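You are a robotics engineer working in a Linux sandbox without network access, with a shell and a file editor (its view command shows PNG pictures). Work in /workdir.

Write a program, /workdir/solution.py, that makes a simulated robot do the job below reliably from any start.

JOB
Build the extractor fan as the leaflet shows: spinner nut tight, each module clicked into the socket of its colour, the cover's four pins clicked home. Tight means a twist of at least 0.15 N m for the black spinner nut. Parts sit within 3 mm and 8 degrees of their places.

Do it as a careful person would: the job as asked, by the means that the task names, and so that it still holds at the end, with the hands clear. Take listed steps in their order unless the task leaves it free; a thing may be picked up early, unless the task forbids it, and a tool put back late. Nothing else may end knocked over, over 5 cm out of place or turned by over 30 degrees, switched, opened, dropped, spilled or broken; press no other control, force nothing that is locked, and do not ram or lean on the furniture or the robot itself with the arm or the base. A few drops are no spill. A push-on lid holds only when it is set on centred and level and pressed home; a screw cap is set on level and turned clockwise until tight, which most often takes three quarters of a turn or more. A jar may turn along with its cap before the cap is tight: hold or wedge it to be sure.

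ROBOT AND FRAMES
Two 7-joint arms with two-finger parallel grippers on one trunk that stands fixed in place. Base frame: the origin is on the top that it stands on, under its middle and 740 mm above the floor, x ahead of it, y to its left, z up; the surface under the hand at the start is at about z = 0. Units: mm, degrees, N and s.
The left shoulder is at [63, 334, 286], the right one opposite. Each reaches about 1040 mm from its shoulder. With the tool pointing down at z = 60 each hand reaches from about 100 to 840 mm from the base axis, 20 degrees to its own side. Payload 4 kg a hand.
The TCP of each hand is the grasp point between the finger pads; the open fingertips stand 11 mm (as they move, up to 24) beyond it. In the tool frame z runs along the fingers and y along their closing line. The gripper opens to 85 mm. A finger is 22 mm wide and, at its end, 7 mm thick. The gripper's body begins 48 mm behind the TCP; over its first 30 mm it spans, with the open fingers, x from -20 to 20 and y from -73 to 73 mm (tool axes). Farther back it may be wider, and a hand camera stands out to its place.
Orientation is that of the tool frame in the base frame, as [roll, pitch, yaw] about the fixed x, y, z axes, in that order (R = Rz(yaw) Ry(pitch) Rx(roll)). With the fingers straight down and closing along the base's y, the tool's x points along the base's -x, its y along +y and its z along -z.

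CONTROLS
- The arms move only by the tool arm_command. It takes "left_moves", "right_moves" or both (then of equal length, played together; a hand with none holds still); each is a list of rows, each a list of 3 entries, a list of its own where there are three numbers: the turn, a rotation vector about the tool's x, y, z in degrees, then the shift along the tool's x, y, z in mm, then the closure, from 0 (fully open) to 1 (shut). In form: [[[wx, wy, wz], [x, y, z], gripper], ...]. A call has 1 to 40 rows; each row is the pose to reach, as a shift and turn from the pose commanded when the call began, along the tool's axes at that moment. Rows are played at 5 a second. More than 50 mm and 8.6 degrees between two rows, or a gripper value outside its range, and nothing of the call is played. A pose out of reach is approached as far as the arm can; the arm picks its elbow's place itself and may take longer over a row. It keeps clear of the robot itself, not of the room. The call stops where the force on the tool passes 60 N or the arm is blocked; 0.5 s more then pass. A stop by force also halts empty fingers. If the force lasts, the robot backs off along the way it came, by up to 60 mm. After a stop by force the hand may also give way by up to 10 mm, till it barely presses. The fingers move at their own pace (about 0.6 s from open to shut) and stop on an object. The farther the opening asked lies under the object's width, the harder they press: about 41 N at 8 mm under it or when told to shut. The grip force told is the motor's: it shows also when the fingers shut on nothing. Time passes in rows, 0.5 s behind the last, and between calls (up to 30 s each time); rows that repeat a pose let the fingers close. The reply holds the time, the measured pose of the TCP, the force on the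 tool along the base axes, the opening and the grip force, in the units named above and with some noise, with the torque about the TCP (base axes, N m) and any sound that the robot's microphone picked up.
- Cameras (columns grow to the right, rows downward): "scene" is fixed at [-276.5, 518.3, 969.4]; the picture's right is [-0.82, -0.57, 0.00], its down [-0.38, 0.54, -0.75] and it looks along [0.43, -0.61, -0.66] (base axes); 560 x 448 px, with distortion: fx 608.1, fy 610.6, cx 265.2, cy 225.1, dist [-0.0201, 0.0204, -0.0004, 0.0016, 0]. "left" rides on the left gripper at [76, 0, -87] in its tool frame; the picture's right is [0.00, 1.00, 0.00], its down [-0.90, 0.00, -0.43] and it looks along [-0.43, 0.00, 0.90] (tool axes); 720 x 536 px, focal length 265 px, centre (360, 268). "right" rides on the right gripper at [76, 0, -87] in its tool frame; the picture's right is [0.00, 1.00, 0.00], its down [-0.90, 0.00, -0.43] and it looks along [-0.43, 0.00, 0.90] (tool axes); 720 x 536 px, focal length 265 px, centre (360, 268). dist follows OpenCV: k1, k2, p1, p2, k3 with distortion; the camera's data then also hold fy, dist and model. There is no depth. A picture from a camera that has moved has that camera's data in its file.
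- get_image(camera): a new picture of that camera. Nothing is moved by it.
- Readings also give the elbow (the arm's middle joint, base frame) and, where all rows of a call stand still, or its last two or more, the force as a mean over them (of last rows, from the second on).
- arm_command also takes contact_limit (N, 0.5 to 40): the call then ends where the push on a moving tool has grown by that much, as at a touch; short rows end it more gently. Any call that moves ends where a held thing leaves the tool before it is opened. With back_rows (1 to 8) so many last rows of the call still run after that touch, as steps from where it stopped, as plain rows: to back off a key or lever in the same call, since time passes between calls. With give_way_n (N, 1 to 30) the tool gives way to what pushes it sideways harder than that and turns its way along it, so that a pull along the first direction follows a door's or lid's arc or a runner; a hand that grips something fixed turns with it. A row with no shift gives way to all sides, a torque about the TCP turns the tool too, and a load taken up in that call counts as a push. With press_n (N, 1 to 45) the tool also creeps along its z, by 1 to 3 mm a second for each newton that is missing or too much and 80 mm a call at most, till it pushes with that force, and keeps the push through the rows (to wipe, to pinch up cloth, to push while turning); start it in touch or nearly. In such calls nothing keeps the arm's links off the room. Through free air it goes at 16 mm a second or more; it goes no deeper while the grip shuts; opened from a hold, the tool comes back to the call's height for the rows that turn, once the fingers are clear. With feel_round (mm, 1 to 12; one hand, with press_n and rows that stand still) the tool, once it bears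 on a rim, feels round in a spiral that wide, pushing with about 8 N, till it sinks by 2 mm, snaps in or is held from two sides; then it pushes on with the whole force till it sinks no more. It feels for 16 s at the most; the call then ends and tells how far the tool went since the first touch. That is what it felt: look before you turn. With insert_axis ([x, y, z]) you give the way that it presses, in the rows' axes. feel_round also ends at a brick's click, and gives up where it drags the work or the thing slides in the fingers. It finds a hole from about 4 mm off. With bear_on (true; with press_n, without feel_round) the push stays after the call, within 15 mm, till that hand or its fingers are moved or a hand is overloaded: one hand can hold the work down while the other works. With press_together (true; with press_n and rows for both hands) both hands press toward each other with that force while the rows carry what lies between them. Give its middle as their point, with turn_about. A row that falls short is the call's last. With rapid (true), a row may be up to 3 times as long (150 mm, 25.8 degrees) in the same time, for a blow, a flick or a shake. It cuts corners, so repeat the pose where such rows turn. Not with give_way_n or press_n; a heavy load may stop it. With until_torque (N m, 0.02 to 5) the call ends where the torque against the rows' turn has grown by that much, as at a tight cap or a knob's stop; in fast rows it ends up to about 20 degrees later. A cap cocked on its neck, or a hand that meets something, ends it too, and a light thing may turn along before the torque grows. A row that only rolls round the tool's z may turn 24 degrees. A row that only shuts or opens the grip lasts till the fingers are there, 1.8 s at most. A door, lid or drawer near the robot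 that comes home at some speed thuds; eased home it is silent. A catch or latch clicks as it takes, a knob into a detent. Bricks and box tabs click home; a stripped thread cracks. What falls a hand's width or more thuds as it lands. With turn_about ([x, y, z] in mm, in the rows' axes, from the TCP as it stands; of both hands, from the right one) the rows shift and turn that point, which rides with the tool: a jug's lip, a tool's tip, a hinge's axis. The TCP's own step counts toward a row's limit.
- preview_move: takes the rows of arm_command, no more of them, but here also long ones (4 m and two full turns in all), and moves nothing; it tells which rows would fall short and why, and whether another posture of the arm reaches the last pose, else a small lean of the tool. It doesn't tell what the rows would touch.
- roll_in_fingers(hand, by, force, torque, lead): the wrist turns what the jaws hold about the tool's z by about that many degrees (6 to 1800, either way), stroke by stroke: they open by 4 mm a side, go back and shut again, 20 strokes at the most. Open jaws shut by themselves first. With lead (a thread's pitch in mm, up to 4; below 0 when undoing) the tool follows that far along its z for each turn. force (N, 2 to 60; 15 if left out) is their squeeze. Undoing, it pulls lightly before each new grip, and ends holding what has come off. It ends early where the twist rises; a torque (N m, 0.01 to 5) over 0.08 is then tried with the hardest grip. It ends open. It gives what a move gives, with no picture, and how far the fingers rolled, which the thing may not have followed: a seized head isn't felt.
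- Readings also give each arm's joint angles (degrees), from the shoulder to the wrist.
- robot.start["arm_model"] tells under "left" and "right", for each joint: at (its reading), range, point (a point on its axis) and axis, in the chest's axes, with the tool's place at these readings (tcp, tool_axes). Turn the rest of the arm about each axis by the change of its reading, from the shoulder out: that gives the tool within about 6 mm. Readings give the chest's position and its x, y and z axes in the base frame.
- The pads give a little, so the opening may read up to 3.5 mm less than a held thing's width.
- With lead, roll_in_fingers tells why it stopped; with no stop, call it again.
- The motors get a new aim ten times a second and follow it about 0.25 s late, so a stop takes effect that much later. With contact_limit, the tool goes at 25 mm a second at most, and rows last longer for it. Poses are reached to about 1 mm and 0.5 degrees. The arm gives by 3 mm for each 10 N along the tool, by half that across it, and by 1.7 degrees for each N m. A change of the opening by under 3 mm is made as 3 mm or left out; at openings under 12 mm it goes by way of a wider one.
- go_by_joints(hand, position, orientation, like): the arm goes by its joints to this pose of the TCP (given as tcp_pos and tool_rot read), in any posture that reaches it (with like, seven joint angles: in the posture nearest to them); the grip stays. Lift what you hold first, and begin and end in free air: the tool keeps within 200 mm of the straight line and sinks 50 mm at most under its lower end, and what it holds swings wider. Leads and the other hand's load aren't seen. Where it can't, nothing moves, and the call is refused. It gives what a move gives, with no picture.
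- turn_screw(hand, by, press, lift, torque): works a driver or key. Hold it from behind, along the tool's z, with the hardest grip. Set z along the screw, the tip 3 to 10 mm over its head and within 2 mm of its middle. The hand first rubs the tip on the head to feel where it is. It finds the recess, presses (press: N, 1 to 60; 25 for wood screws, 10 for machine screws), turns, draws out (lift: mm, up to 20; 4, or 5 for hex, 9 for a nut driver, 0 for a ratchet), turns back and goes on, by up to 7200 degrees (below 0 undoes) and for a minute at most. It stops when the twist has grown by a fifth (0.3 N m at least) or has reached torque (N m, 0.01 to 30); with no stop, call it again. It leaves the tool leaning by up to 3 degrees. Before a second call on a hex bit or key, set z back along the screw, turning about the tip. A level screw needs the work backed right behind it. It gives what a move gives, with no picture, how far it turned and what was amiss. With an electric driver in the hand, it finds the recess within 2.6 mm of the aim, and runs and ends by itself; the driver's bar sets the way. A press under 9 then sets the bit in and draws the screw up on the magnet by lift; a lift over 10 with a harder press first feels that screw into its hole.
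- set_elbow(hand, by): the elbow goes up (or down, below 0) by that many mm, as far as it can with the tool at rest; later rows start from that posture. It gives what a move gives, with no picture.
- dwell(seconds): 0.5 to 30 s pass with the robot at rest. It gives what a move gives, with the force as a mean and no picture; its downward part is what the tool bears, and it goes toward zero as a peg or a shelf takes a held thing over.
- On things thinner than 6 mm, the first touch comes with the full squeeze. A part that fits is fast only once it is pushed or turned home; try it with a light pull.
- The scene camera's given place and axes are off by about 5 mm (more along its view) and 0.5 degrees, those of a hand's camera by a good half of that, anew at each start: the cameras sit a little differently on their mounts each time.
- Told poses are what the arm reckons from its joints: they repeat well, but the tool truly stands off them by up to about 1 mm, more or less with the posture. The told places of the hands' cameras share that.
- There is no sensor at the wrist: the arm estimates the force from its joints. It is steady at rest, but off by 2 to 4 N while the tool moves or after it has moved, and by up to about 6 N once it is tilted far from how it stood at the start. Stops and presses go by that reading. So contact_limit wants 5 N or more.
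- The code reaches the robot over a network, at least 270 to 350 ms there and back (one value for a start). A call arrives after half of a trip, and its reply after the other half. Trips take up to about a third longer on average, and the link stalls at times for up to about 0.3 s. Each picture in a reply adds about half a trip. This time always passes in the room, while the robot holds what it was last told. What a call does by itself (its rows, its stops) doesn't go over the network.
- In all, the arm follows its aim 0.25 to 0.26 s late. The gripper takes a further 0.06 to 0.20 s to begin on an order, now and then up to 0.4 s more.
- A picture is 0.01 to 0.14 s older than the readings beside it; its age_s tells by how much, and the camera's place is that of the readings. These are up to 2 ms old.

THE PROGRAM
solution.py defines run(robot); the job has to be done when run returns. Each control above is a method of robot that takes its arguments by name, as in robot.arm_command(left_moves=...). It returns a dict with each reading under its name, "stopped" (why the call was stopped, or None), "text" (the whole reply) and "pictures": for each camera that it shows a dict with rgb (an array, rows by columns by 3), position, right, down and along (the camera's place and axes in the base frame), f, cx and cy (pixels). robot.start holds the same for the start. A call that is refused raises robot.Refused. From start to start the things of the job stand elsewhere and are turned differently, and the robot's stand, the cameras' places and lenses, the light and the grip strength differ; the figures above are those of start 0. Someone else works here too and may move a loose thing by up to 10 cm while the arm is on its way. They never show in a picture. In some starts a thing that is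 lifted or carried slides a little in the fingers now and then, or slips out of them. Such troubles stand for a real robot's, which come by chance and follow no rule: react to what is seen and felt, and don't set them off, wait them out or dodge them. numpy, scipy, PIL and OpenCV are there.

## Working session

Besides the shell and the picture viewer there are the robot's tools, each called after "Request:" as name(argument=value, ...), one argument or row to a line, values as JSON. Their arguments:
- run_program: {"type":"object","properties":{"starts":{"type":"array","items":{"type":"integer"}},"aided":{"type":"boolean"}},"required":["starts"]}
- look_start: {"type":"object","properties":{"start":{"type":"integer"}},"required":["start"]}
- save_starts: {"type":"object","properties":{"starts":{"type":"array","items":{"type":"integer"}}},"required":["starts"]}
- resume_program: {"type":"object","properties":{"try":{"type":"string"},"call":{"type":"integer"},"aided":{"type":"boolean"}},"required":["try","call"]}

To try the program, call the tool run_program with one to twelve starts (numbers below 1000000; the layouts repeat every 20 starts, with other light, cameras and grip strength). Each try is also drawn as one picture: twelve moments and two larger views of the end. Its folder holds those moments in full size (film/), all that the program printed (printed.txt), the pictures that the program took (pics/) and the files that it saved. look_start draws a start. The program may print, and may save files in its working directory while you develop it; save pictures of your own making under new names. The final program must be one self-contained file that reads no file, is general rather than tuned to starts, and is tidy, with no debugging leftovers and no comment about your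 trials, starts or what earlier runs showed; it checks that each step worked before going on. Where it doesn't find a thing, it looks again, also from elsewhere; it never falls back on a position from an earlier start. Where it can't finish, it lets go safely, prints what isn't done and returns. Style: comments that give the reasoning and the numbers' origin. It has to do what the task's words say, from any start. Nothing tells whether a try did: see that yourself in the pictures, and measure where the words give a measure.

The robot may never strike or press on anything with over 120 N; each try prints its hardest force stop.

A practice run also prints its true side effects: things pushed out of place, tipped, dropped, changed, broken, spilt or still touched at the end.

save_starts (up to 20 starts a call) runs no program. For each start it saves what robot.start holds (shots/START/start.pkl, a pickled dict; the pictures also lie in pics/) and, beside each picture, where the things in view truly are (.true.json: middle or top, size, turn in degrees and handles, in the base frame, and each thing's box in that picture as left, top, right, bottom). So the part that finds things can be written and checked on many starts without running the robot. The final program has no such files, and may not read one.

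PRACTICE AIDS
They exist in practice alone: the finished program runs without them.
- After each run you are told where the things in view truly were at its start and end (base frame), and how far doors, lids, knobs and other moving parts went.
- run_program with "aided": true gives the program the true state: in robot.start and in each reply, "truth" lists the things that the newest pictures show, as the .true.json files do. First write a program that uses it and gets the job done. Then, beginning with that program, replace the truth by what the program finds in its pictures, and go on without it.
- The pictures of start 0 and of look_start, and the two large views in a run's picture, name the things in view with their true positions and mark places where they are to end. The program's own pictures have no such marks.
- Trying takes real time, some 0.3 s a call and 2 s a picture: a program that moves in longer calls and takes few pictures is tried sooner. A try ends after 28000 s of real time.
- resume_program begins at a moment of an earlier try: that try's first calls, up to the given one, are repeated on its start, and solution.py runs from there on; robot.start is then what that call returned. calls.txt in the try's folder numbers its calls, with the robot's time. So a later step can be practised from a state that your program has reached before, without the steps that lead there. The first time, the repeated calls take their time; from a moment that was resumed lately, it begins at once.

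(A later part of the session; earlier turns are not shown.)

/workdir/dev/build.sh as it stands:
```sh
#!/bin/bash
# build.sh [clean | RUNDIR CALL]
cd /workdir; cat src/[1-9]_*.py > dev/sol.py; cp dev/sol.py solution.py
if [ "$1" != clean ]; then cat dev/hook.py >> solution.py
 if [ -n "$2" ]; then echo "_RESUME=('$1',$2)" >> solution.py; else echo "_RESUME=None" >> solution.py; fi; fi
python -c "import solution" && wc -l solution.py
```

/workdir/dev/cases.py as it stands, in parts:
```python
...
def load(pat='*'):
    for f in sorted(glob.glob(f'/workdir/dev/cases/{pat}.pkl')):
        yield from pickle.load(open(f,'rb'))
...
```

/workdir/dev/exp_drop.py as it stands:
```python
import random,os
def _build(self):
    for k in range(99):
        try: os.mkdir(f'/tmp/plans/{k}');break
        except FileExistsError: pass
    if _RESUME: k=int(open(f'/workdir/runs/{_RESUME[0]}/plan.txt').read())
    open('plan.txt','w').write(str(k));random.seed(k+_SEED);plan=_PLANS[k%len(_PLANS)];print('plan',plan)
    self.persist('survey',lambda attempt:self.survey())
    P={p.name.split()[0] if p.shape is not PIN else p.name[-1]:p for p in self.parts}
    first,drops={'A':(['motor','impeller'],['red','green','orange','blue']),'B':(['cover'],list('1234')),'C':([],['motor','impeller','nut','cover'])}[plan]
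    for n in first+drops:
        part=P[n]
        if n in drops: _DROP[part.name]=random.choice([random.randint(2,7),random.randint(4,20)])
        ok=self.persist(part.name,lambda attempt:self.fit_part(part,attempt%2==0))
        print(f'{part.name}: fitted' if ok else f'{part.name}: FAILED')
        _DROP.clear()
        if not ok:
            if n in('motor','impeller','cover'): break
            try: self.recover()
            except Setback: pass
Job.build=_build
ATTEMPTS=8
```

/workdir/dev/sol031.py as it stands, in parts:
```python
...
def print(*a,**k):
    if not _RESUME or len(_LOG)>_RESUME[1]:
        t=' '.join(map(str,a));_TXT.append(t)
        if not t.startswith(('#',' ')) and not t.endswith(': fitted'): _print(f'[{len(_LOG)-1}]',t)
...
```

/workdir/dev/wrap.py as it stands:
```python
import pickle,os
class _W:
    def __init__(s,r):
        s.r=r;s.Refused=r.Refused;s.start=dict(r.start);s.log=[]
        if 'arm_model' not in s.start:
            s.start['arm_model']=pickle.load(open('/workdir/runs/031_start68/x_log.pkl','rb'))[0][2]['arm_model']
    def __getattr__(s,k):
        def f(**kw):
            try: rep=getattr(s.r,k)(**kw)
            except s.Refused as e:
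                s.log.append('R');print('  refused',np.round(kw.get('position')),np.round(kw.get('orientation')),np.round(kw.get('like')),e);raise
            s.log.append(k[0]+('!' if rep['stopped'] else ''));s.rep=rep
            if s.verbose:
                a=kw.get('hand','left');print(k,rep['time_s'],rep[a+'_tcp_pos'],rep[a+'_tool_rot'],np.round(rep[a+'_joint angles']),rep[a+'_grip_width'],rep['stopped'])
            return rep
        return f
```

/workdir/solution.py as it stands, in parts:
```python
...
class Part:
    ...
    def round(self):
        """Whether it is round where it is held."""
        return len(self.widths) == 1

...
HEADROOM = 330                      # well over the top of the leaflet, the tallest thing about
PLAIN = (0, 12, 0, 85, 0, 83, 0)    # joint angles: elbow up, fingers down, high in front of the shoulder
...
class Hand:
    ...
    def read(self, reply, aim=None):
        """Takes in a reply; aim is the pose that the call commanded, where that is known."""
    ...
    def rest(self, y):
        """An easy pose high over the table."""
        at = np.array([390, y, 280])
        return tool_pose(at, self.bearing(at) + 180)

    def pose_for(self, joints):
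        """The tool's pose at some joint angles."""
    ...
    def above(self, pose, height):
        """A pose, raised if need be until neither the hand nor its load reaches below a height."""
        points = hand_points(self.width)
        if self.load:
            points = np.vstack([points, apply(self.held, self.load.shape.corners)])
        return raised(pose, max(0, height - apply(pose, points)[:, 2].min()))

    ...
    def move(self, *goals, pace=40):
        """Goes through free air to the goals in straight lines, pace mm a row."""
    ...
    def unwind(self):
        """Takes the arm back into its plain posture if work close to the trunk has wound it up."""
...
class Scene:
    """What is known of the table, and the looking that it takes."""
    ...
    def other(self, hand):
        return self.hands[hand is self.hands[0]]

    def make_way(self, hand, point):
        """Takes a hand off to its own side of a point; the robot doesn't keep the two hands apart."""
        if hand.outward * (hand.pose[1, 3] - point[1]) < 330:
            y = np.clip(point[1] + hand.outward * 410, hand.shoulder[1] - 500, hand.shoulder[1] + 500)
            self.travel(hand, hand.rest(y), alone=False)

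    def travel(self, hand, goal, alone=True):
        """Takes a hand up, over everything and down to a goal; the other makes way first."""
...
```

Request:
resume_program(
  try="033_start201",
  call=179,
)

```text
start 201: the program ran to its end; ended at 451 s after 16 calls; force stops 0; side effects: fan spinner is still touched; picture: runs/042_start201/film.png
truly, at the start (base frame, mm): fan motor middle [415.0, -10.0, 42.0], turned -90.0 degrees; fan impeller middle [227.0, 60.0, 21.0], turned -90.0 degrees; louvred fan cover middle [331.0, -420.0, 38.0], turned -90.0 degrees; black spinner nut middle [415.0, -90.0, 17.0], turned -90.0 degrees; blue timer module middle [195.0, -28.0, 22.0], turned -90.0 degrees; green humidity module middle [195.0, -84.0, 22.0], turned -90.0 degrees; orange terminal module middle [245.0, -28.0, 22.0], turned -90.0 degrees; red fuse module middle [245.0, -84.0, 22.0], turned -90.0 degrees; grey push pin middle [201.0, -355.0, 25.0], turned -90.0 degrees; grey push pin middle [201.0, -400.0, 25.0], turned -90.0 degrees; grey push pin middle [201.0, -445.0, 25.0], turned -90.0 degrees; grey push pin middle [201.0, -490.0, 25.0], turned -90.0 degrees; extractor fan leaflet middle [578.0, -234.0, 133.0], turned -89.0 degrees; yellow t-shirt middle [450.0, -668.0, 39.0], its own corners (two of the hem, then the upper outer ends) [[444.0, -748.0, 6.0], [427.0, -672.0, 5.0], [548.0, -653.0, 5.0], [376.0, -727.0, 7.0]], the middle of its top edge [504.0, -576.0, 6.0], 17% lying open; shallow washing basket middle [460.0, -677.0, 43.0], turned -91.0 degrees; folded green t-shirt middle [456.0, 265.0, 40.0], turned -89.0 degrees
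truly, at the end (base frame, mm): fan motor middle [265.0, -211.0, 46.0], turned -90.0 degrees; fan impeller middle [265.0, -211.0, 58.0], turned -88.0 degrees; louvred fan cover middle [331.0, -420.0, 38.0], turned -90.0 degrees; black spinner nut middle [353.0, 43.0, 134.0], turned -62.0 degrees; blue timer module middle [195.0, -28.0, 22.0], turned -90.0 degrees; green humidity module middle [195.0, -84.0, 22.0], turned -90.0 degrees; orange terminal module middle [245.0, -28.0, 22.0], turned -90.0 degrees; red fuse module middle [245.0, -84.0, 22.0], turned -90.0 degrees; grey push pin middle [201.0, -355.0, 25.0], turned -90.0 degrees; grey push pin middle [201.0, -400.0, 25.0], turned -90.0 degrees; grey push pin middle [201.0, -445.0, 25.0], turned -90.0 degrees; grey push pin middle [201.0, -490.0, 25.0], turned -90.0 degrees; yellow t-shirt middle [450.0, -668.0, 39.0], its own corners (two of the hem, then the upper outer ends) [[444.0, -748.0, 6.0], [427.0, -672.0, 5.0], [548.0, -653.0, 5.0], [376.0, -727.0, 7.0]], the middle of its top edge [504.0, -576.0, 6.0], 17% lying open; folded green t-shirt middle [456.0, 265.0, 40.0], turned -89.0 degrees; folded blue t-shirt middle [454.0, 257.0, 19.0], turned -91.0 degrees; shallow washing basket middle [460.0, -677.0, 43.0], turned -91.0 degrees
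arm_command 409.9 [349.3, 40.6, 359.6] [166.5, -20.8, -94.1] [ 170.  -18.  132.   86.  169.  -82. -118.] 25.6 None
go_by_joints 412.5 [434.2, 68.4, 433.7] [-174.0, -29.5, -89.4] [ 136.  -12.  106.   86.  168.  -71. -117.] 25.6 None
go_by_joints 415.4 [503.6, 102.4, 494.6] [-154.7, -31.7, -87.5] [  94.   -4.   74.   86.  165.  -60. -114.] 25.6 None
go_by_joints 417.8 [575.2, 140.8, 522.5] [-141.2, -30.4, -84.2] [  78.   -1.   62.   86.  169.  -48. -118.] 25.6 None
go_by_joints 420.7 [653.9, 201.4, 515.6] [-133.6, -30.1, -78.5] [  36.    6.   29.   85.  168.  -37. -117.] 25.6 None
go_by_joints 423.2 [722.6, 303.7, 497.7] [-128.8, -34.0, -71.3] [   1.   12.    2.   85.  168.  -25. -117.] 25.6 None
go_by_joints 426.0 [727.2, 236.8, 534.1] [-127.0, -48.0, -79.9] [  1.  12.   2.  85. 134. -25. -93.] 25.6 None
go_by_joints 428.7 [734.9, 201.1, 600.1] [-112.5, -61.3, -94.7] [  0.  12.   0.  85. 100. -24. -69.] 25.6 None
go_by_joints 431.4 [744.3, 208.8, 674.8] [-81.0, -70.1, -121.3] [ -1.  12.  -2.  85.  67. -24. -46.] 25.6 None
go_by_joints 434.2 [750.9, 256.1, 733.3] [-38.1, -72.3, -154.3] [  1.  12.   1.  85.  33. -25. -23.] 25.6 None
go_by_joints 436.9 [753.8, 328.2, 754.9] [0.5, -72.2, 179.4] [  0.  12.   1.  85.   0. -25.  -0.] 25.6 None
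go_by_joints 439.3 [764.5, 328.2, 610.2] [177.6, -80.8, 2.4] [ 0. 12.  0. 85.  1.  2. -1.] 25.6 None
go_by_joints 441.7 [709.1, 328.9, 477.6] [179.9, -54.0, 0.2] [-1. 12. -1. 85.  1. 29. -1.] 25.6 None
go_by_joints 444.1 [599.5, 328.8, 383.9] [-180.0, -27.0, 0.1] [-1. 12. -1. 85.  0. 56. -0.] 25.6 None
go_by_joints 446.6 [459.2, 328.8, 353.2] [-179.9, 0.1, 0.2] [-1. 12. -1. 84.  0. 84. -0.] 25.6 None
['a', 'g', 'g', 'g', 'g', 'g', 'g', 'g', 'g', 'g', 'g', 'g', 'g', 'g', 'g'] [-0.6, 12.0, -0.9, 84.3, 0.3, 83.8, -0.5]
arm_command 451.2 [349.0, 50.0, 151.2] [180.0, 20.4, 119.9] [  41.   15.    3.  128.  -26.   20. -135.] 25.6 None
[41.0, 15.1, 3.4, 127.8, -25.6, 19.9, -134.9]
```

```bash
cd /workdir; dev/build.sh clean; cat dev/wrap.py >> solution.py; rm -rf /tmp/plans; mkdir /tmp/plans; cat >> solution.py <<'E'
def run(robot):
    for k in range(99):
        try: os.mkdir(f'/tmp/plans/{k}');break
        except FileExistsError: pass
    w=_W(robot);w.verbose=False
    sc=Scene(w);H={h.side:h for h in sc.hands}
    for h in sorted(sc.hands,key=lambda h:-h.outward*h.pose[1,3]): sc.travel(h,h.rest(h.shoulder[1]+h.outward*100),alone=False)
    Q=pickle.load(open('/workdir/dev/twisted.pkl','rb'))[k::8]
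    def go(h,j):
        p=h.above(h.pose_for(j),HEADROOM)
        try: h.read(robot.go_by_joints(hand=h.side,position=p[:3,3].tolist(),orientation=Rotation.from_matrix(p[:3,:3]).as_euler('xyz',degrees=True).tolist(),like=list(map(float,j))))
        except robot.Refused: pass
    ok=0
    for s,q in Q:
        h=H[s];b=max(q[5],-25);q=np.clip(q,-172,172)
        sc.make_way(sc.other(h),h.pose_for(q)[:3,3])
        for via in (PLAIN,(*PLAIN[:4],0,b,0),(*PLAIN[:4],q[4],b,q[6]),q):
            n=int(abs(np.subtract(via,h.joints)).max()/35)+1
            for j in np.linspace(h.joints,via,n+1)[1:]: go(h,j)
        with suppress(Setback): h.move(h.above(h.pose_for(q),200))
        q0=np.round(h.joints);w.log=[];h.unwind()
        good=abs(np.subtract(h.joints,PLAIN)).max()<15
        ok+=good
        if not good or 'R' in w.log or 'a!' in w.log or 'g!' in w.log: print(s,q,'from',q0,''.join(w.log),np.round(h.joints))
        sc.travel(h,h.rest(h.shoulder[1]+h.outward*100),alone=False)
    print(ok,'of',len(Q))
E
sed -i "s/s.log.append('R');print(.*;raise/s.log.append('R');raise/" solution.py; grep -n "append('R')" solution.py
```

```text
1494 solution.py
1505:                s.log.append('R');raise
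```

Request:
run_program(
  starts=[2,5,8,11,13,14,17,19],
)

```text
start 2: the program ran to its end; ended at 724 s after 313 calls; force stops 0; side effects: none; picture: runs/043_start2/film.png
truly, at the start (base frame, mm): fan motor middle [415.0, -10.0, 42.0], turned -90.0 degrees; fan impeller middle [227.0, 60.0, 21.0], turned -90.0 degrees; louvred fan cover middle [331.0, -420.0, 38.0], turned -90.0 degrees; black spinner nut middle [415.0, -90.0, 17.0], turned -90.0 degrees; blue timer module middle [195.0, -28.0, 22.0], turned -90.0 degrees; green humidity module middle [195.0, -84.0, 22.0], turned -90.0 degrees; orange terminal module middle [245.0, -28.0, 22.0], turned -90.0 degrees; red fuse module middle [245.0, -84.0, 22.0], turned -90.0 degrees; grey push pin middle [201.0, -355.0, 25.0], turned -90.0 degrees; grey push pin middle [201.0, -400.0, 25.0], turned -90.0 degrees; grey push pin middle [201.0, -445.0, 25.0], turned -90.0 degrees; grey push pin middle [201.0, -490.0, 25.0], turned -90.0 degrees; yellow t-shirt middle [492.0, -659.0, 39.0], its own corners (two of the hem, then the upper outer ends) [[489.0, -740.0, 6.0], [469.0, -664.0, 5.0], [590.0, -640.0, 5.0], [420.0, -721.0, 7.0]], the middle of its top edge [542.0, -565.0, 6.0], 17% lying open; shallow washing basket middle [502.0, -667.0, 43.0], turned -89.0 degrees; extractor fan leaflet middle [574.0, -193.0, 133.0], turned -89.0 degrees; folded green t-shirt middle [456.0, 265.0, 40.0], turned -89.0 degrees
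truly, at the end (base frame, mm): fan motor middle [415.0, -10.0, 42.0], turned -90.0 degrees; fan impeller middle [227.0, 60.0, 21.0], turned -90.0 degrees; louvred fan cover middle [331.0, -420.0, 38.0], turned -90.0 degrees; black spinner nut middle [415.0, -90.0, 17.0], turned -90.0 degrees; blue timer module middle [195.0, -28.0, 22.0], turned -90.0 degrees; green humidity module middle [195.0, -84.0, 22.0], turned -90.0 degrees; orange terminal module middle [245.0, -28.0, 22.0], turned -90.0 degrees; red fuse module middle [245.0, -84.0, 22.0], turned -90.0 degrees; grey push pin middle [201.0, -355.0, 25.0], turned -90.0 degrees; grey push pin middle [201.0, -400.0, 25.0], turned -90.0 degrees; grey push pin middle [201.0, -445.0, 25.0], turned -90.0 degrees; grey push pin middle [201.0, -490.0, 25.0], turned -90.0 degrees; folded green t-shirt middle [456.0, 265.0, 40.0], turned -89.0 degrees; folded blue t-shirt middle [454.0, 257.0, 19.0], turned -91.0 degrees; linen board middle [455.0, 258.0, 5.0], turned -90.0 degrees; fan housing middle [265.0, -210.0, 49.0], turned -90.0 degrees
right [ -31    9  -82  145   52   48 -132] from [ -0. -10. -39. 140.  29.  46. -98.]  [ -0. -10. -39. 140.  29.  46. -98.]
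13 of 14

start 5: the program ran to its end; ended at 748 s after 327 calls; force stops 0; side effects: none; picture: runs/043_start5/film.png
truly, at the start (base frame, mm): fan motor middle [415.0, -10.0, 42.0], turned -90.0 degrees; fan impeller middle [227.0, 60.0, 21.0], turned -90.0 degrees; louvred fan cover middle [331.0, -420.0, 38.0], turned -90.0 degrees; black spinner nut middle [415.0, -90.0, 17.0], turned -90.0 degrees; blue timer module middle [195.0, -28.0, 22.0], turned -90.0 degrees; green humidity module middle [195.0, -84.0, 22.0], turned -90.0 degrees; orange terminal module middle [245.0, -28.0, 22.0], turned -90.0 degrees; red fuse module middle [245.0, -84.0, 22.0], turned -90.0 degrees; grey push pin middle [201.0, -355.0, 25.0], turned -90.0 degrees; grey push pin middle [201.0, -400.0, 25.0], turned -90.0 degrees; grey push pin middle [201.0, -445.0, 25.0], turned -90.0 degrees; grey push pin middle [201.0, -490.0, 25.0], turned -90.0 degrees; fan housing middle [265.0, -210.0, 49.0], turned -90.0 degrees; brown work board middle [315.0, -210.0, 25.0], turned -90.0 degrees; extractor fan leaflet middle [593.0, -246.0, 133.0], turned -88.0 degrees; folded green t-shirt middle [456.0, 265.0, 40.0], turned -89.0 degrees
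truly, at the end (base frame, mm): fan motor middle [415.0, -10.0, 42.0], turned -90.0 degrees; fan impeller middle [227.0, 60.0, 21.0], turned -90.0 degrees; louvred fan cover middle [331.0, -420.0, 38.0], turned -90.0 degrees; black spinner nut middle [415.0, -90.0, 17.0], turned -90.0 degrees; blue timer module middle [195.0, -28.0, 22.0], turned -90.0 degrees; green humidity module middle [195.0, -84.0, 22.0], turned -90.0 degrees; orange terminal module middle [245.0, -28.0, 22.0], turned -90.0 degrees; red fuse module middle [245.0, -84.0, 22.0], turned -90.0 degrees; grey push pin middle [201.0, -355.0, 25.0], turned -90.0 degrees; grey push pin middle [201.0, -400.0, 25.0], turned -90.0 degrees; grey push pin middle [201.0, -445.0, 25.0], turned -90.0 degrees; grey push pin middle [201.0, -490.0, 25.0], turned -90.0 degrees; folded green t-shirt middle [456.0, 265.0, 40.0], turned -89.0 degrees; folded blue t-shirt middle [454.0, 257.0, 19.0], turned -91.0 degrees; linen board middle [455.0, 258.0, 5.0], turned -90.0 degrees; extractor fan leaflet middle [593.0, -246.0, 133.0], turned -88.0 degrees
right [-80  10 -85 145  46  32 -88] from [-41. -13. -31. 137.   5.  42. -38.]  [-41. -13. -31. 137.   5.  42. -38.]
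13 of 14

start 8: the program ran to its end; ended at 773 s after 332 calls; force stops 0; side effects: none; picture: runs/043_start8/film.png
truly, at the start (base frame, mm): fan motor middle [415.0, -10.0, 42.0], turned -90.0 degrees; fan impeller middle [227.0, 60.0, 21.0], turned -90.0 degrees; louvred fan cover middle [331.0, -420.0, 38.0], turned -90.0 degrees; black spinner nut middle [415.0, -90.0, 17.0], turned -90.0 degrees; blue timer module middle [195.0, -28.0, 22.0], turned -90.0 degrees; green humidity module middle [195.0, -84.0, 22.0], turned -90.0 degrees; orange terminal module middle [245.0, -28.0, 22.0], turned -90.0 degrees; red fuse module middle [245.0, -84.0, 22.0], turned -90.0 degrees; grey push pin middle [201.0, -355.0, 25.0], turned -90.0 degrees; grey push pin middle [201.0, -400.0, 25.0], turned -90.0 degrees; grey push pin middle [201.0, -445.0, 25.0], turned -90.0 degrees; grey push pin middle [201.0, -490.0, 25.0], turned -90.0 degrees; extractor fan leaflet middle [577.0, -164.0, 133.0], turned -92.0 degrees; yellow t-shirt middle [445.0, -669.0, 39.0], its own corners (two of the hem, then the upper outer ends) [[440.0, -750.0, 6.0], [422.0, -674.0, 5.0], [543.0, -653.0, 5.0], [372.0, -730.0, 7.0]], the middle of its top edge [498.0, -577.0, 6.0], 17% lying open; shallow washing basket middle [455.0, -678.0, 43.0], turned -90.0 degrees; folded green t-shirt middle [456.0, 265.0, 40.0], turned -89.0 degrees
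truly, at the end (base frame, mm): fan motor middle [415.0, -10.0, 42.0], turned -90.0 degrees; fan impeller middle [227.0, 60.0, 21.0], turned -90.0 degrees; louvred fan cover middle [331.0, -420.0, 38.0], turned -90.0 degrees; black spinner nut middle [415.0, -90.0, 17.0], turned -90.0 degrees; blue timer module middle [195.0, -28.0, 22.0], turned -90.0 degrees; green humidity module middle [195.0, -84.0, 22.0], turned -90.0 degrees; orange terminal module middle [245.0, -28.0, 22.0], turned -90.0 degrees; red fuse module middle [245.0, -84.0, 22.0], turned -90.0 degrees; grey push pin middle [201.0, -355.0, 25.0], turned -90.0 degrees; grey push pin middle [201.0, -400.0, 25.0], turned -90.0 degrees; grey push pin middle [201.0, -445.0, 25.0], turned -90.0 degrees; grey push pin middle [201.0, -490.0, 25.0], turned -90.0 degrees; folded green t-shirt middle [456.0, 265.0, 40.0], turned -89.0 degrees; folded blue t-shirt middle [454.0, 257.0, 19.0], turned -91.0 degrees; linen board middle [455.0, 258.0, 5.0], turned -90.0 degrees; yellow t-shirt middle [445.0, -669.0, 39.0], its own corners (two of the hem, then the upper outer ends) [[440.0, -750.0, 6.0], [422.0, -674.0, 5.0], [543.0, -653.0, 5.0], [372.0, -730.0, 7.0]], the middle of its top edge [498.0, -577.0, 6.0], 17% lying open
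14 of 14

start 11: the program ran to its end; ended at 742 s after 318 calls; force stops 0; side effects: none; picture: runs/043_start11/film.png
truly, at the start (base frame, mm): fan motor middle [415.0, -10.0, 42.0], turned -90.0 degrees; fan impeller middle [227.0, 60.0, 21.0], turned -90.0 degrees; louvred fan cover middle [331.0, -420.0, 38.0], turned -90.0 degrees; black spinner nut middle [415.0, -90.0, 17.0], turned -90.0 degrees; blue timer module middle [195.0, -28.0, 22.0], turned -90.0 degrees; green humidity module middle [195.0, -84.0, 22.0], turned -90.0 degrees; orange terminal module middle [245.0, -28.0, 22.0], turned -90.0 degrees; red fuse module middle [245.0, -84.0, 22.0], turned -90.0 degrees; grey push pin middle [201.0, -355.0, 25.0], turned -90.0 degrees; grey push pin middle [201.0, -400.0, 25.0], turned -90.0 degrees; grey push pin middle [201.0, -445.0, 25.0], turned -90.0 degrees; grey push pin middle [201.0, -490.0, 25.0], turned -90.0 degrees; extractor fan leaflet middle [585.0, -136.0, 133.0], turned -89.0 degrees; yellow t-shirt middle [410.0, -669.0, 39.0], its own corners (two of the hem, then the upper outer ends) [[407.0, -750.0, 6.0], [388.0, -674.0, 5.0], [509.0, -651.0, 5.0], [338.0, -730.0, 7.0]], the middle of its top edge [462.0, -576.0, 6.0], 17% lying open; fan housing middle [265.0, -210.0, 49.0], turned -90.0 degrees; brown work board middle [315.0, -210.0, 25.0], turned -90.0 degrees
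truly, at the end (base frame, mm): fan motor middle [415.0, -10.0, 42.0], turned -90.0 degrees; fan impeller middle [227.0, 60.0, 21.0], turned -90.0 degrees; louvred fan cover middle [331.0, -420.0, 38.0], turned -90.0 degrees; black spinner nut middle [415.0, -90.0, 17.0], turned -90.0 degrees; blue timer module middle [195.0, -28.0, 22.0], turned -90.0 degrees; green humidity module middle [195.0, -84.0, 22.0], turned -90.0 degrees; orange terminal module middle [245.0, -28.0, 22.0], turned -90.0 degrees; red fuse module middle [245.0, -84.0, 22.0], turned -90.0 degrees; grey push pin middle [201.0, -355.0, 25.0], turned -90.0 degrees; grey push pin middle [201.0, -400.0, 25.0], turned -90.0 degrees; grey push pin middle [201.0, -445.0, 25.0], turned -90.0 degrees; grey push pin middle [201.0, -490.0, 25.0], turned -90.0 degrees; folded green t-shirt middle [456.0, 265.0, 40.0], turned -89.0 degrees; folded blue t-shirt middle [454.0, 257.0, 19.0], turned -91.0 degrees; linen board middle [455.0, 258.0, 5.0], turned -90.0 degrees; yellow t-shirt middle [410.0, -669.0, 39.0], its own corners (two of the hem, then the upper outer ends) [[407.0, -750.0, 6.0], [388.0, -674.0, 5.0], [509.0, -651.0, 5.0], [338.0, -730.0, 7.0]], the middle of its top edge [462.0, -576.0, 6.0], 17% lying open
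13 of 13

start 13: the program ran to its end; ended at 708 s after 305 calls; force stops 0; side effects: none; picture: runs/043_start13/film.png
truly, at the start (base frame, mm): fan motor middle [415.0, -10.0, 42.0], turned -90.0 degrees; fan impeller middle [227.0, 60.0, 21.0], turned -90.0 degrees; louvred fan cover middle [331.0, -420.0, 38.0], turned -90.0 degrees; black spinner nut middle [415.0, -90.0, 17.0], turned -90.0 degrees; blue timer module middle [195.0, -28.0, 22.0], turned -90.0 degrees; green humidity module middle [195.0, -84.0, 22.0], turned -90.0 degrees; orange terminal module middle [245.0, -28.0, 22.0], turned -90.0 degrees; red fuse module middle [245.0, -84.0, 22.0], turned -90.0 degrees; grey push pin middle [201.0, -355.0, 25.0], turned -90.0 degrees; grey push pin middle [201.0, -400.0, 25.0], turned -90.0 degrees; grey push pin middle [201.0, -445.0, 25.0], turned -90.0 degrees; grey push pin middle [201.0, -490.0, 25.0], turned -90.0 degrees; extractor fan leaflet middle [594.0, -214.0, 133.0], turned -91.0 degrees; folded green t-shirt middle [456.0, 265.0, 40.0], turned -89.0 degrees; folded blue t-shirt middle [454.0, 257.0, 19.0], turned -91.0 degrees; linen board middle [455.0, 258.0, 5.0], turned -90.0 degrees
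truly, at the end (base frame, mm): fan motor middle [415.0, -10.0, 42.0], turned -90.0 degrees; fan impeller middle [227.0, 60.0, 21.0], turned -90.0 degrees; louvred fan cover middle [331.0, -420.0, 38.0], turned -90.0 degrees; black spinner nut middle [415.0, -90.0, 17.0], turned -90.0 degrees; blue timer module middle [195.0, -28.0, 22.0], turned -90.0 degrees; green humidity module middle [195.0, -84.0, 22.0], turned -90.0 degrees; orange terminal module middle [245.0, -28.0, 22.0], turned -90.0 degrees; red fuse module middle [245.0, -84.0, 22.0], turned -90.0 degrees; grey push pin middle [201.0, -355.0, 25.0], turned -90.0 degrees; grey push pin middle [201.0, -400.0, 25.0], turned -90.0 degrees; grey push pin middle [201.0, -445.0, 25.0], turned -90.0 degrees; grey push pin middle [201.0, -490.0, 25.0], turned -90.0 degrees; folded green t-shirt middle [456.0, 265.0, 40.0], turned -89.0 degrees; folded blue t-shirt middle [454.0, 257.0, 19.0], turned -91.0 degrees; linen board middle [455.0, 258.0, 5.0], turned -90.0 degrees; yellow t-shirt middle [419.0, -660.0, 39.0], its own corners (two of the hem, then the upper outer ends) [[410.0, -741.0, 6.0], [396.0, -664.0, 5.0], [517.0, -648.0, 5.0], [343.0, -718.0, 7.0]], the middle of its top edge [475.0, -570.0, 6.0], 17% lying open
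right [-84  -3 -71 145 -35  48 129] from [-49. -12. -33. 139. -32.  63. 124.]  [-49. -12. -33. 139. -32.  63. 124.]
13 of 14

start 14: the program ran to its end; ended at 658 s after 287 calls; force stops 0; side effects: none; picture: runs/043_start14/film.png
truly, at the start (base frame, mm): fan motor middle [415.0, -10.0, 42.0], turned -90.0 degrees; fan impeller middle [227.0, 60.0, 21.0], turned -90.0 degrees; louvred fan cover middle [331.0, -420.0, 38.0], turned -90.0 degrees; black spinner nut middle [415.0, -90.0, 17.0], turned -90.0 degrees; blue timer module middle [195.0, -28.0, 22.0], turned -90.0 degrees; green humidity module middle [195.0, -84.0, 22.0], turned -90.0 degrees; orange terminal module middle [245.0, -28.0, 22.0], turned -90.0 degrees; red fuse module middle [245.0, -84.0, 22.0], turned -90.0 degrees; grey push pin middle [201.0, -355.0, 25.0], turned -90.0 degrees; grey push pin middle [201.0, -400.0, 25.0], turned -90.0 degrees; grey push pin middle [201.0, -445.0, 25.0], turned -90.0 degrees; grey push pin middle [201.0, -490.0, 25.0], turned -90.0 degrees; extractor fan leaflet middle [592.0, -149.0, 133.0], turned -89.0 degrees; yellow t-shirt middle [394.0, -656.0, 39.0], its own corners (two of the hem, then the upper outer ends) [[389.0, -736.0, 6.0], [371.0, -660.0, 5.0], [493.0, -639.0, 5.0], [321.0, -716.0, 7.0]], the middle of its top edge [447.0, -563.0, 6.0], 17% lying open; shallow washing basket middle [404.0, -664.0, 43.0], turned -90.0 degrees; fan housing middle [265.0, -210.0, 49.0], turned -90.0 degrees
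truly, at the end (base frame, mm): fan motor middle [415.0, -10.0, 42.0], turned -90.0 degrees; fan impeller middle [227.0, 60.0, 21.0], turned -90.0 degrees; louvred fan cover middle [331.0, -420.0, 38.0], turned -90.0 degrees; black spinner nut middle [415.0, -90.0, 17.0], turned -90.0 degrees; blue timer module middle [195.0, -28.0, 22.0], turned -90.0 degrees; green humidity module middle [195.0, -84.0, 22.0], turned -90.0 degrees; orange terminal module middle [245.0, -28.0, 22.0], turned -90.0 degrees; red fuse module middle [245.0, -84.0, 22.0], turned -90.0 degrees; grey push pin middle [201.0, -355.0, 25.0], turned -90.0 degrees; grey push pin middle [201.0, -400.0, 25.0], turned -90.0 degrees; grey push pin middle [201.0, -445.0, 25.0], turned -90.0 degrees; grey push pin middle [201.0, -490.0, 25.0], turned -90.0 degrees; folded green t-shirt middle [456.0, 265.0, 40.0], turned -89.0 degrees; folded blue t-shirt middle [454.0, 257.0, 19.0], turned -91.0 degrees; yellow t-shirt middle [394.0, -656.0, 39.0], its own corners (two of the hem, then the upper outer ends) [[389.0, -736.0, 6.0], [371.0, -660.0, 5.0], [493.0, -639.0, 5.0], [321.0, -716.0, 7.0]], the middle of its top edge [447.0, -563.0, 6.0], 17% lying open; linen board middle [455.0, 258.0, 5.0], turned -90.0 degrees
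right [-115   16  -79  145  -16   18   69] from [-63.  -7. -14. 138. -37.  44.  90.]  [-63.  -7. -14. 138. -37.  44.  90.]
right [ 95  10  75 137 -15  41   2] from [ 68.  -4.  37. 129.   3.  54. -22.]  [ 68.  -4.  37. 129.   3.  54. -22.]
12 of 14

start 17: the program ran to its end; ended at 619 s after 270 calls; force stops 0; side effects: none; picture: runs/043_start17/film.png
truly, at the start (base frame, mm): fan motor middle [415.0, -10.0, 42.0], turned -90.0 degrees; fan impeller middle [227.0, 60.0, 21.0], turned -90.0 degrees; louvred fan cover middle [331.0, -420.0, 38.0], turned -90.0 degrees; black spinner nut middle [415.0, -90.0, 17.0], turned -90.0 degrees; blue timer module middle [195.0, -28.0, 22.0], turned -90.0 degrees; green humidity module middle [195.0, -84.0, 22.0], turned -90.0 degrees; orange terminal module middle [245.0, -28.0, 22.0], turned -90.0 degrees; red fuse module middle [245.0, -84.0, 22.0], turned -90.0 degrees; grey push pin middle [201.0, -355.0, 25.0], turned -90.0 degrees; grey push pin middle [201.0, -400.0, 25.0], turned -90.0 degrees; grey push pin middle [201.0, -445.0, 25.0], turned -90.0 degrees; grey push pin middle [201.0, -490.0, 25.0], turned -90.0 degrees; extractor fan leaflet middle [593.0, -203.0, 133.0], turned -91.0 degrees; yellow t-shirt middle [413.0, -657.0, 39.0], its own corners (two of the hem, then the upper outer ends) [[405.0, -737.0, 6.0], [390.0, -661.0, 5.0], [511.0, -643.0, 5.0], [337.0, -715.0, 7.0]], the middle of its top edge [468.0, -566.0, 6.0], 17% lying open; shallow washing basket middle [422.0, -666.0, 43.0], turned -92.0 degrees; fan housing middle [265.0, -210.0, 49.0], turned -90.0 degrees
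truly, at the end (base frame, mm): fan motor middle [415.0, -10.0, 42.0], turned -90.0 degrees; fan impeller middle [227.0, 60.0, 21.0], turned -90.0 degrees; louvred fan cover middle [331.0, -420.0, 38.0], turned -90.0 degrees; black spinner nut middle [415.0, -90.0, 17.0], turned -90.0 degrees; blue timer module middle [195.0, -28.0, 22.0], turned -90.0 degrees; green humidity module middle [195.0, -84.0, 22.0], turned -90.0 degrees; orange terminal module middle [245.0, -28.0, 22.0], turned -90.0 degrees; red fuse module middle [245.0, -84.0, 22.0], turned -90.0 degrees; grey push pin middle [201.0, -355.0, 25.0], turned -90.0 degrees; grey push pin middle [201.0, -400.0, 25.0], turned -90.0 degrees; grey push pin middle [201.0, -445.0, 25.0], turned -90.0 degrees; grey push pin middle [201.0, -490.0, 25.0], turned -90.0 degrees; folded green t-shirt middle [456.0, 265.0, 40.0], turned -89.0 degrees; folded blue t-shirt middle [454.0, 257.0, 19.0], turned -91.0 degrees; linen board middle [455.0, 258.0, 5.0], turned -90.0 degrees; yellow t-shirt middle [413.0, -657.0, 39.0], its own corners (two of the hem, then the upper outer ends) [[405.0, -737.0, 6.0], [390.0, -661.0, 5.0], [511.0, -643.0, 5.0], [337.0, -715.0, 7.0]], the middle of its top edge [468.0, -566.0, 6.0], 17% lying open
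right [-113    9  -77  145  -24   20   70] from [-63.  -9. -19. 138. -32.  43.  78.]  [-63.  -9. -19. 138. -32.  43.  78.]
right [ 65  -9  78 132  11  50 -13] from [ 47.  -7.  61. 129.   7.  54.  -9.]  [ 47.  -7.  61. 129.   7.  54.  -9.]
right [ 97  13  80 137 -19  43  -6] from [ 74.  -4.  43. 129.   3.  55. -36.]  [ 74.  -4.  43. 129.   3.  55. -36.]
10 of 13

start 19: the program ran to its end; ended at 644 s after 276 calls; force stops 0; side effects: none; picture: runs/043_start19/film.png
truly, at the start (base frame, mm): fan motor middle [415.0, -10.0, 42.0], turned -90.0 degrees; fan impeller middle [227.0, 60.0, 21.0], turned -90.0 degrees; louvred fan cover middle [331.0, -420.0, 38.0], turned -90.0 degrees; black spinner nut middle [415.0, -90.0, 17.0], turned -90.0 degrees; blue timer module middle [195.0, -28.0, 22.0], turned -90.0 degrees; green humidity module middle [195.0, -84.0, 22.0], turned -90.0 degrees; orange terminal module middle [245.0, -28.0, 22.0], turned -90.0 degrees; red fuse module middle [245.0, -84.0, 22.0], turned -90.0 degrees; grey push pin middle [201.0, -355.0, 25.0], turned -90.0 degrees; grey push pin middle [201.0, -400.0, 25.0], turned -90.0 degrees; grey push pin middle [201.0, -445.0, 25.0], turned -90.0 degrees; grey push pin middle [201.0, -490.0, 25.0], turned -90.0 degrees; extractor fan leaflet middle [594.0, -166.0, 133.0], turned -89.0 degrees; folded green t-shirt middle [456.0, 265.0, 40.0], turned -89.0 degrees; yellow t-shirt middle [411.0, -657.0, 39.0], its own corners (two of the hem, then the upper outer ends) [[408.0, -738.0, 6.0], [388.0, -662.0, 5.0], [508.0, -638.0, 5.0], [339.0, -719.0, 7.0]], the middle of its top edge [461.0, -563.0, 6.0], 17% lying open; folded blue t-shirt middle [454.0, 257.0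, 19.0], turned -91.0 degrees
truly, at the end (base frame, mm): fan motor middle [415.0, -10.0, 42.0], turned -90.0 degrees; fan impeller middle [227.0, 60.0, 21.0], turned -90.0 degrees; louvred fan cover middle [331.0, -420.0, 38.0], turned -90.0 degrees; black spinner nut middle [415.0, -90.0, 17.0], turned -90.0 degrees; blue timer module middle [195.0, -28.0, 22.0], turned -90.0 degrees; green humidity module middle [195.0, -84.0, 22.0], turned -90.0 degrees; orange terminal module middle [245.0, -28.0, 22.0], turned -90.0 degrees; red fuse module middle [245.0, -84.0, 22.0], turned -90.0 degrees; grey push pin middle [201.0, -355.0, 25.0], turned -90.0 degrees; grey push pin middle [201.0, -400.0, 25.0], turned -90.0 degrees; grey push pin middle [201.0, -445.0, 25.0], turned -90.0 degrees; grey push pin middle [201.0, -490.0, 25.0], turned -90.0 degrees; folded green t-shirt middle [456.0, 265.0, 40.0], turned -89.0 degrees; folded blue t-shirt middle [454.0, 257.0, 19.0], turned -91.0 degrees; linen board middle [455.0, 258.0, 5.0], turned -90.0 degrees; yellow t-shirt middle [411.0, -657.0, 39.0], its own corners (two of the hem, then the upper outer ends) [[408.0, -738.0, 6.0], [388.0, -662.0, 5.0], [508.0, -638.0, 5.0], [339.0, -719.0, 7.0]], the middle of its top edge [461.0, -563.0, 6.0], 17% lying open
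right [-75  11 -84 145  51  34 -98] from [-31. -11. -27. 137.  11.  41. -51.]  [-31. -11. -27. 137.  11.  41. -51.]
12 of 13
```

```bash
cd /workdir; cp -r src dev/src_044; dev/build.sh; cat dev/exp_drop.py >> solution.py; echo "_PLANS='CBACBCCBACBC';_SEED=200" >> solution.py; rm -rf /tmp/plans; mkdir /tmp/plans; python -c "import solution"
```

```text
1585 solution.py
```

Request:
run_program(
  starts=[76,77,78,79,80,81,82,83,84,85,86,87],
  aided=true,
)

```text
start 76: the program ran to its end; ended at 591 s after 289 calls; force stops 0; side effects: none; picture: runs/044_start76/film.png
truly, at the start (base frame, mm): fan motor middle [415.0, -10.0, 42.0], turned -90.0 degrees; fan impeller middle [227.0, 60.0, 21.0], turned -90.0 degrees; louvred fan cover middle [331.0, -420.0, 38.0], turned -90.0 degrees; black spinner nut middle [415.0, -90.0, 17.0], turned -90.0 degrees; blue timer module middle [195.0, -28.0, 22.0], turned -90.0 degrees; green humidity module middle [195.0, -84.0, 22.0], turned -90.0 degrees; orange terminal module middle [245.0, -28.0, 22.0], turned -90.0 degrees; red fuse module middle [245.0, -84.0, 22.0], turned -90.0 degrees; grey push pin middle [201.0, -355.0, 25.0], turned -90.0 degrees; grey push pin middle [201.0, -400.0, 25.0], turned -90.0 degrees; grey push pin middle [201.0, -445.0, 25.0], turned -90.0 degrees; grey push pin middle [201.0, -490.0, 25.0], turned -90.0 degrees; extractor fan leaflet middle [585.0, -107.0, 133.0], turned -90.0 degrees; yellow t-shirt middle [426.0, -658.0, 39.0], its own corners (two of the hem, then the upper outer ends) [[421.0, -739.0, 6.0], [403.0, -663.0, 5.0], [524.0, -642.0, 5.0], [353.0, -719.0, 7.0]], the middle of its top edge [479.0, -566.0, 6.0], 17% lying open; shallow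 washing basket middle [436.0, -667.0, 43.0], turned -90.0 degrees; fan housing middle [265.0, -210.0, 49.0], turned -90.0 degrees
truly, at the end (base frame, mm): fan motor middle [266.0, -212.0, 46.0], turned -92.0 degrees; fan impeller middle [267.0, -212.0, 58.0], turned -89.0 degrees; louvred fan cover middle [331.0, -420.0, 38.0], turned -90.0 degrees; black spinner nut middle [415.0, -90.0, 17.0], turned -90.0 degrees; blue timer module middle [326.0, -157.0, 66.0], turned -91.0 degrees; green humidity module middle [322.0, -269.0, 66.0], turned -92.0 degrees; orange terminal module middle [210.0, -153.0, 66.0], turned -92.0 degrees; red fuse module middle [206.0, -265.0, 66.0], turned -91.0 degrees; grey push pin middle [201.0, -355.0, 25.0], turned -90.0 degrees; grey push pin middle [201.0, -400.0, 25.0], turned -90.0 degrees; grey push pin middle [201.0, -445.0, 25.0], turned -90.0 degrees; grey push pin middle [201.0, -490.0, 25.0], turned -90.0 degrees; fan housing middle [266.0, -211.0, 49.0], turned -92.0 degrees; brown work board middle [315.0, -210.0, 25.0], turned -90.0 degrees; yellow t-shirt middle [426.0, -658.0, 39.0], its own corners (two of the hem, then the upper outer ends) [[421.0, -739.0, 6.0], [403.0, -663.0, 5.0], [524.0, -642.0, 5.0], [353.0, -719.0, 7.0]], the middle of its top edge [479.0, -566.0, 6.0], 17% lying open; extractor fan leaflet middle [585.0, -107.0, 133.0], turned -90.0 degrees
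[0] plan A
[86] drop red module at [244. -85.  67.]
[87] red module: the red module slipped out of the fingers
[142] drop green module at [ 280. -206.  160.]
[143] green module: the green module slipped out of the fingers
[196] drop orange module at [ 208. -156.  103.]
[197] orange module: the orange module slipped out of the fingers
[237] drop blue module at [195. -30. 137.]
[238] blue module: the blue module slipped out of the fingers
[285] real 627 cpu 29 fitted 6

start 77: the program ran to its end; ended at 1872 s after 1014 calls; force stops 0; side effects: none; picture: runs/044_start77/film.png
truly, at the start (base frame, mm): fan motor middle [415.0, -10.0, 42.0], turned -90.0 degrees; fan impeller middle [227.0, 60.0, 21.0], turned -90.0 degrees; louvred fan cover middle [331.0, -420.0, 38.0], turned -90.0 degrees; black spinner nut middle [415.0, -90.0, 17.0], turned -90.0 degrees; blue timer module middle [195.0, -28.0, 22.0], turned -90.0 degrees; green humidity module middle [195.0, -84.0, 22.0], turned -90.0 degrees; orange terminal module middle [245.0, -28.0, 22.0], turned -90.0 degrees; red fuse module middle [245.0, -84.0, 22.0], turned -90.0 degrees; grey push pin middle [201.0, -355.0, 25.0], turned -90.0 degrees; grey push pin middle [201.0, -400.0, 25.0], turned -90.0 degrees; grey push pin middle [201.0, -445.0, 25.0], turned -90.0 degrees; grey push pin middle [201.0, -490.0, 25.0], turned -90.0 degrees; extractor fan leaflet middle [593.0, -203.0, 133.0], turned -91.0 degrees; folded green t-shirt middle [456.0, 265.0, 40.0], turned -89.0 degrees; yellow t-shirt middle [412.0, -657.0, 39.0], its own corners (two of the hem, then the upper outer ends) [[405.0, -737.0, 6.0], [390.0, -661.0, 5.0], [511.0, -643.0, 5.0], [337.0, -715.0, 7.0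]], the middle of its top edge [468.0, -566.0, 6.0], 17% lying open; fan housing middle [265.0, -210.0, 49.0], turned -90.0 degrees
truly, at the end (base frame, mm): fan motor middle [418.0, 0.0, 42.0], turned -90.0 degrees; fan impeller middle [231.0, 71.0, 21.0], turned -90.0 degrees; louvred fan cover middle [233.0, -235.0, 78.0], turned -76.0 degrees; black spinner nut middle [418.0, -80.0, 17.0], turned -90.0 degrees; blue timer module middle [198.0, -17.0, 22.0], turned -90.0 degrees; green humidity module middle [198.0, -73.0, 22.0], turned -90.0 degrees; orange terminal module middle [248.0, -17.0, 22.0], turned -90.0 degrees; red fuse module middle [248.0, -73.0, 22.0], turned -90.0 degrees; grey push pin middle [250.0, -313.0, 23.0], turned 20.0 degrees; grey push pin middle [203.0, -389.0, 25.0], turned -86.0 degrees; grey push pin middle [202.0, -433.0, 25.0], turned -73.0 degrees; grey push pin middle [226.0, -414.0, 18.0], turned 179.0 degrees; folded green t-shirt middle [456.0, 265.0, 40.0], turned -89.0 degrees; folded blue t-shirt middle [454.0, 257.0, 19.0], turned -91.0 degrees; fan housing middle [268.0, -198.0, 49.0], turned -90.0 degrees; yellow t-shirt middle [412.0, -657.0, 39.0], its own corners (two of the hem, then the upper outer ends) [[405.0, -737.0, 6.0], [390.0, -661.0, 5.0], [511.0, -643.0, 5.0], [337.0, -715.0, 7.0]], the middle of its top edge [468.0, -566.0, 6.0], 17% lying open
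[0] plan B
[71] drop pin 1 at [ 202. -355.  170.]
[72] pin 1: the pin 1 slipped out of the fingers
[160] pin 1: the pin 1 is no longer where it was seen
[181] pin 1: the fingers met something over the pin 1
[205] pin 1: the housing was not found
[228] pin 1: the housing was not found
[255] pin 1: the housing was not found
[280] pin 1: the housing was not found
[303] pin 1: the housing was not found
[303] pin 1: FAILED
[334] drop pin 2 at [ 205. -385.   79.]
[335] pin 2: the pin 2 slipped out of the fingers
[360] pin 2: the housing was not found
[385] pin 2: the housing was not found
[412] pin 2: the housing was not found
[445] pin 2: the housing was not found
[468] pin 2: the housing was not found
[489] pin 2: the housing was not found
[514] pin 2: the housing was not found
[514] pin 2: FAILED
[561] drop pin 3 at [ 205. -413.  171.]
[562] pin 3: the pin 3 slipped out of the fingers
[601] pin 3: the housing was not found
[624] pin 3: the housing was not found
[647] pin 3: the housing was not found
[672] pin 3: the housing was not found
[701] pin 3: the housing was not found
[726] pin 3: the housing was not found
[751] pin 3: the housing was not found
[751] pin 3: FAILED
[787] drop pin 4 at [ 259. -298.  169.]
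[788] pin 4: the pin 4 slipped out of the fingers
[825] pin 4: the housing was not found
[846] pin 4: the housing was not found
[869] pin 4: the housing was not found
[894] pin 4: the housing was not found
[921] pin 4: the housing was not found
[950] pin 4: the housing was not found
[981] pin 4: the housing was not found
[981] pin 4: FAILED
[1010] real 1905 cpu 99 fitted 1

start 78: the program ran to its end; ended at 746 s after 282 calls; force stops 0; side effects: none; picture: runs/044_start78/film.png
truly, at the start (base frame, mm): fan motor middle [415.0, -10.0, 42.0], turned -90.0 degrees; fan impeller middle [227.0, 60.0, 21.0], turned -90.0 degrees; louvred fan cover middle [331.0, -420.0, 38.0], turned -90.0 degrees; black spinner nut middle [415.0, -90.0, 17.0], turned -90.0 degrees; blue timer module middle [195.0, -28.0, 22.0], turned -90.0 degrees; green humidity module middle [195.0, -84.0, 22.0], turned -90.0 degrees; orange terminal module middle [245.0, -28.0, 22.0], turned -90.0 degrees; red fuse module middle [245.0, -84.0, 22.0], turned -90.0 degrees; grey push pin middle [201.0, -355.0, 25.0], turned -90.0 degrees; grey push pin middle [201.0, -400.0, 25.0], turned -90.0 degrees; grey push pin middle [201.0, -445.0, 25.0], turned -90.0 degrees; grey push pin middle [201.0, -490.0, 25.0], turned -90.0 degrees; extractor fan leaflet middle [598.0, -167.0, 133.0], turned -88.0 degrees; yellow t-shirt middle [406.0, -655.0, 39.0], its own corners (two of the hem, then the upper outer ends) [[403.0, -736.0, 6.0], [383.0, -661.0, 5.0], [503.0, -636.0, 5.0], [334.0, -718.0, 7.0]], the middle of its top edge [456.0, -562.0, 6.0], 17% lying open; shallow washing basket middle [416.0, -664.0, 43.0], turned -89.0 degrees; fan housing middle [265.0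, -210.0, 49.0], turned -90.0 degrees
truly, at the end (base frame, mm): fan motor middle [266.0, -210.0, 46.0], turned -91.0 degrees; fan impeller middle [266.0, -210.0, 57.0], turned -90.0 degrees; louvred fan cover middle [266.0, -210.0, 79.0], turned -91.0 degrees; black spinner nut middle [266.0, -210.0, 77.0], turned -128.0 degrees; blue timer module middle [195.0, -28.0, 22.0], turned -90.0 degrees; green humidity module middle [195.0, -84.0, 22.0], turned -90.0 degrees; orange terminal module middle [245.0, -28.0, 22.0], turned -90.0 degrees; red fuse module middle [245.0, -84.0, 22.0], turned -90.0 degrees; grey push pin middle [201.0, -355.0, 25.0], turned -90.0 degrees; grey push pin middle [201.0, -400.0, 25.0], turned -90.0 degrees; grey push pin middle [201.0, -445.0, 25.0], turned -90.0 degrees; grey push pin middle [201.0, -490.0, 25.0], turned -90.0 degrees; fan housing middle [266.0, -210.0, 49.0], turned -92.0 degrees; brown work board middle [315.0, -210.0, 25.0], turned -90.0 degrees; folded green t-shirt middle [456.0, 265.0, 40.0], turned -89.0 degrees; folded blue t-shirt middle [454.0, 257.0, 19.0], turned -91.0 degrees
[0] plan C
[41] motor: the motor is no longer where it was seen
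[68] drop motor at [390.  79. 185.]
[69] motor: the motor slipped out of the fingers
[108] drop impeller at [227.  61. 162.]
[109] impeller: the impeller slipped out of the fingers
[148] drop nut at [ 396. -104.  150.]
[149] nut: the nut slipped out of the fingers
[238] drop cover at [ 332. -420.   98.]
[239] cover: the cover slipped out of the fingers
[278] real 958 cpu 41 fitted 4

start 79: the program ran to its end; ended at 1125 s after 427 calls; force stops 0; side effects: none; picture: runs/044_start79/film.png
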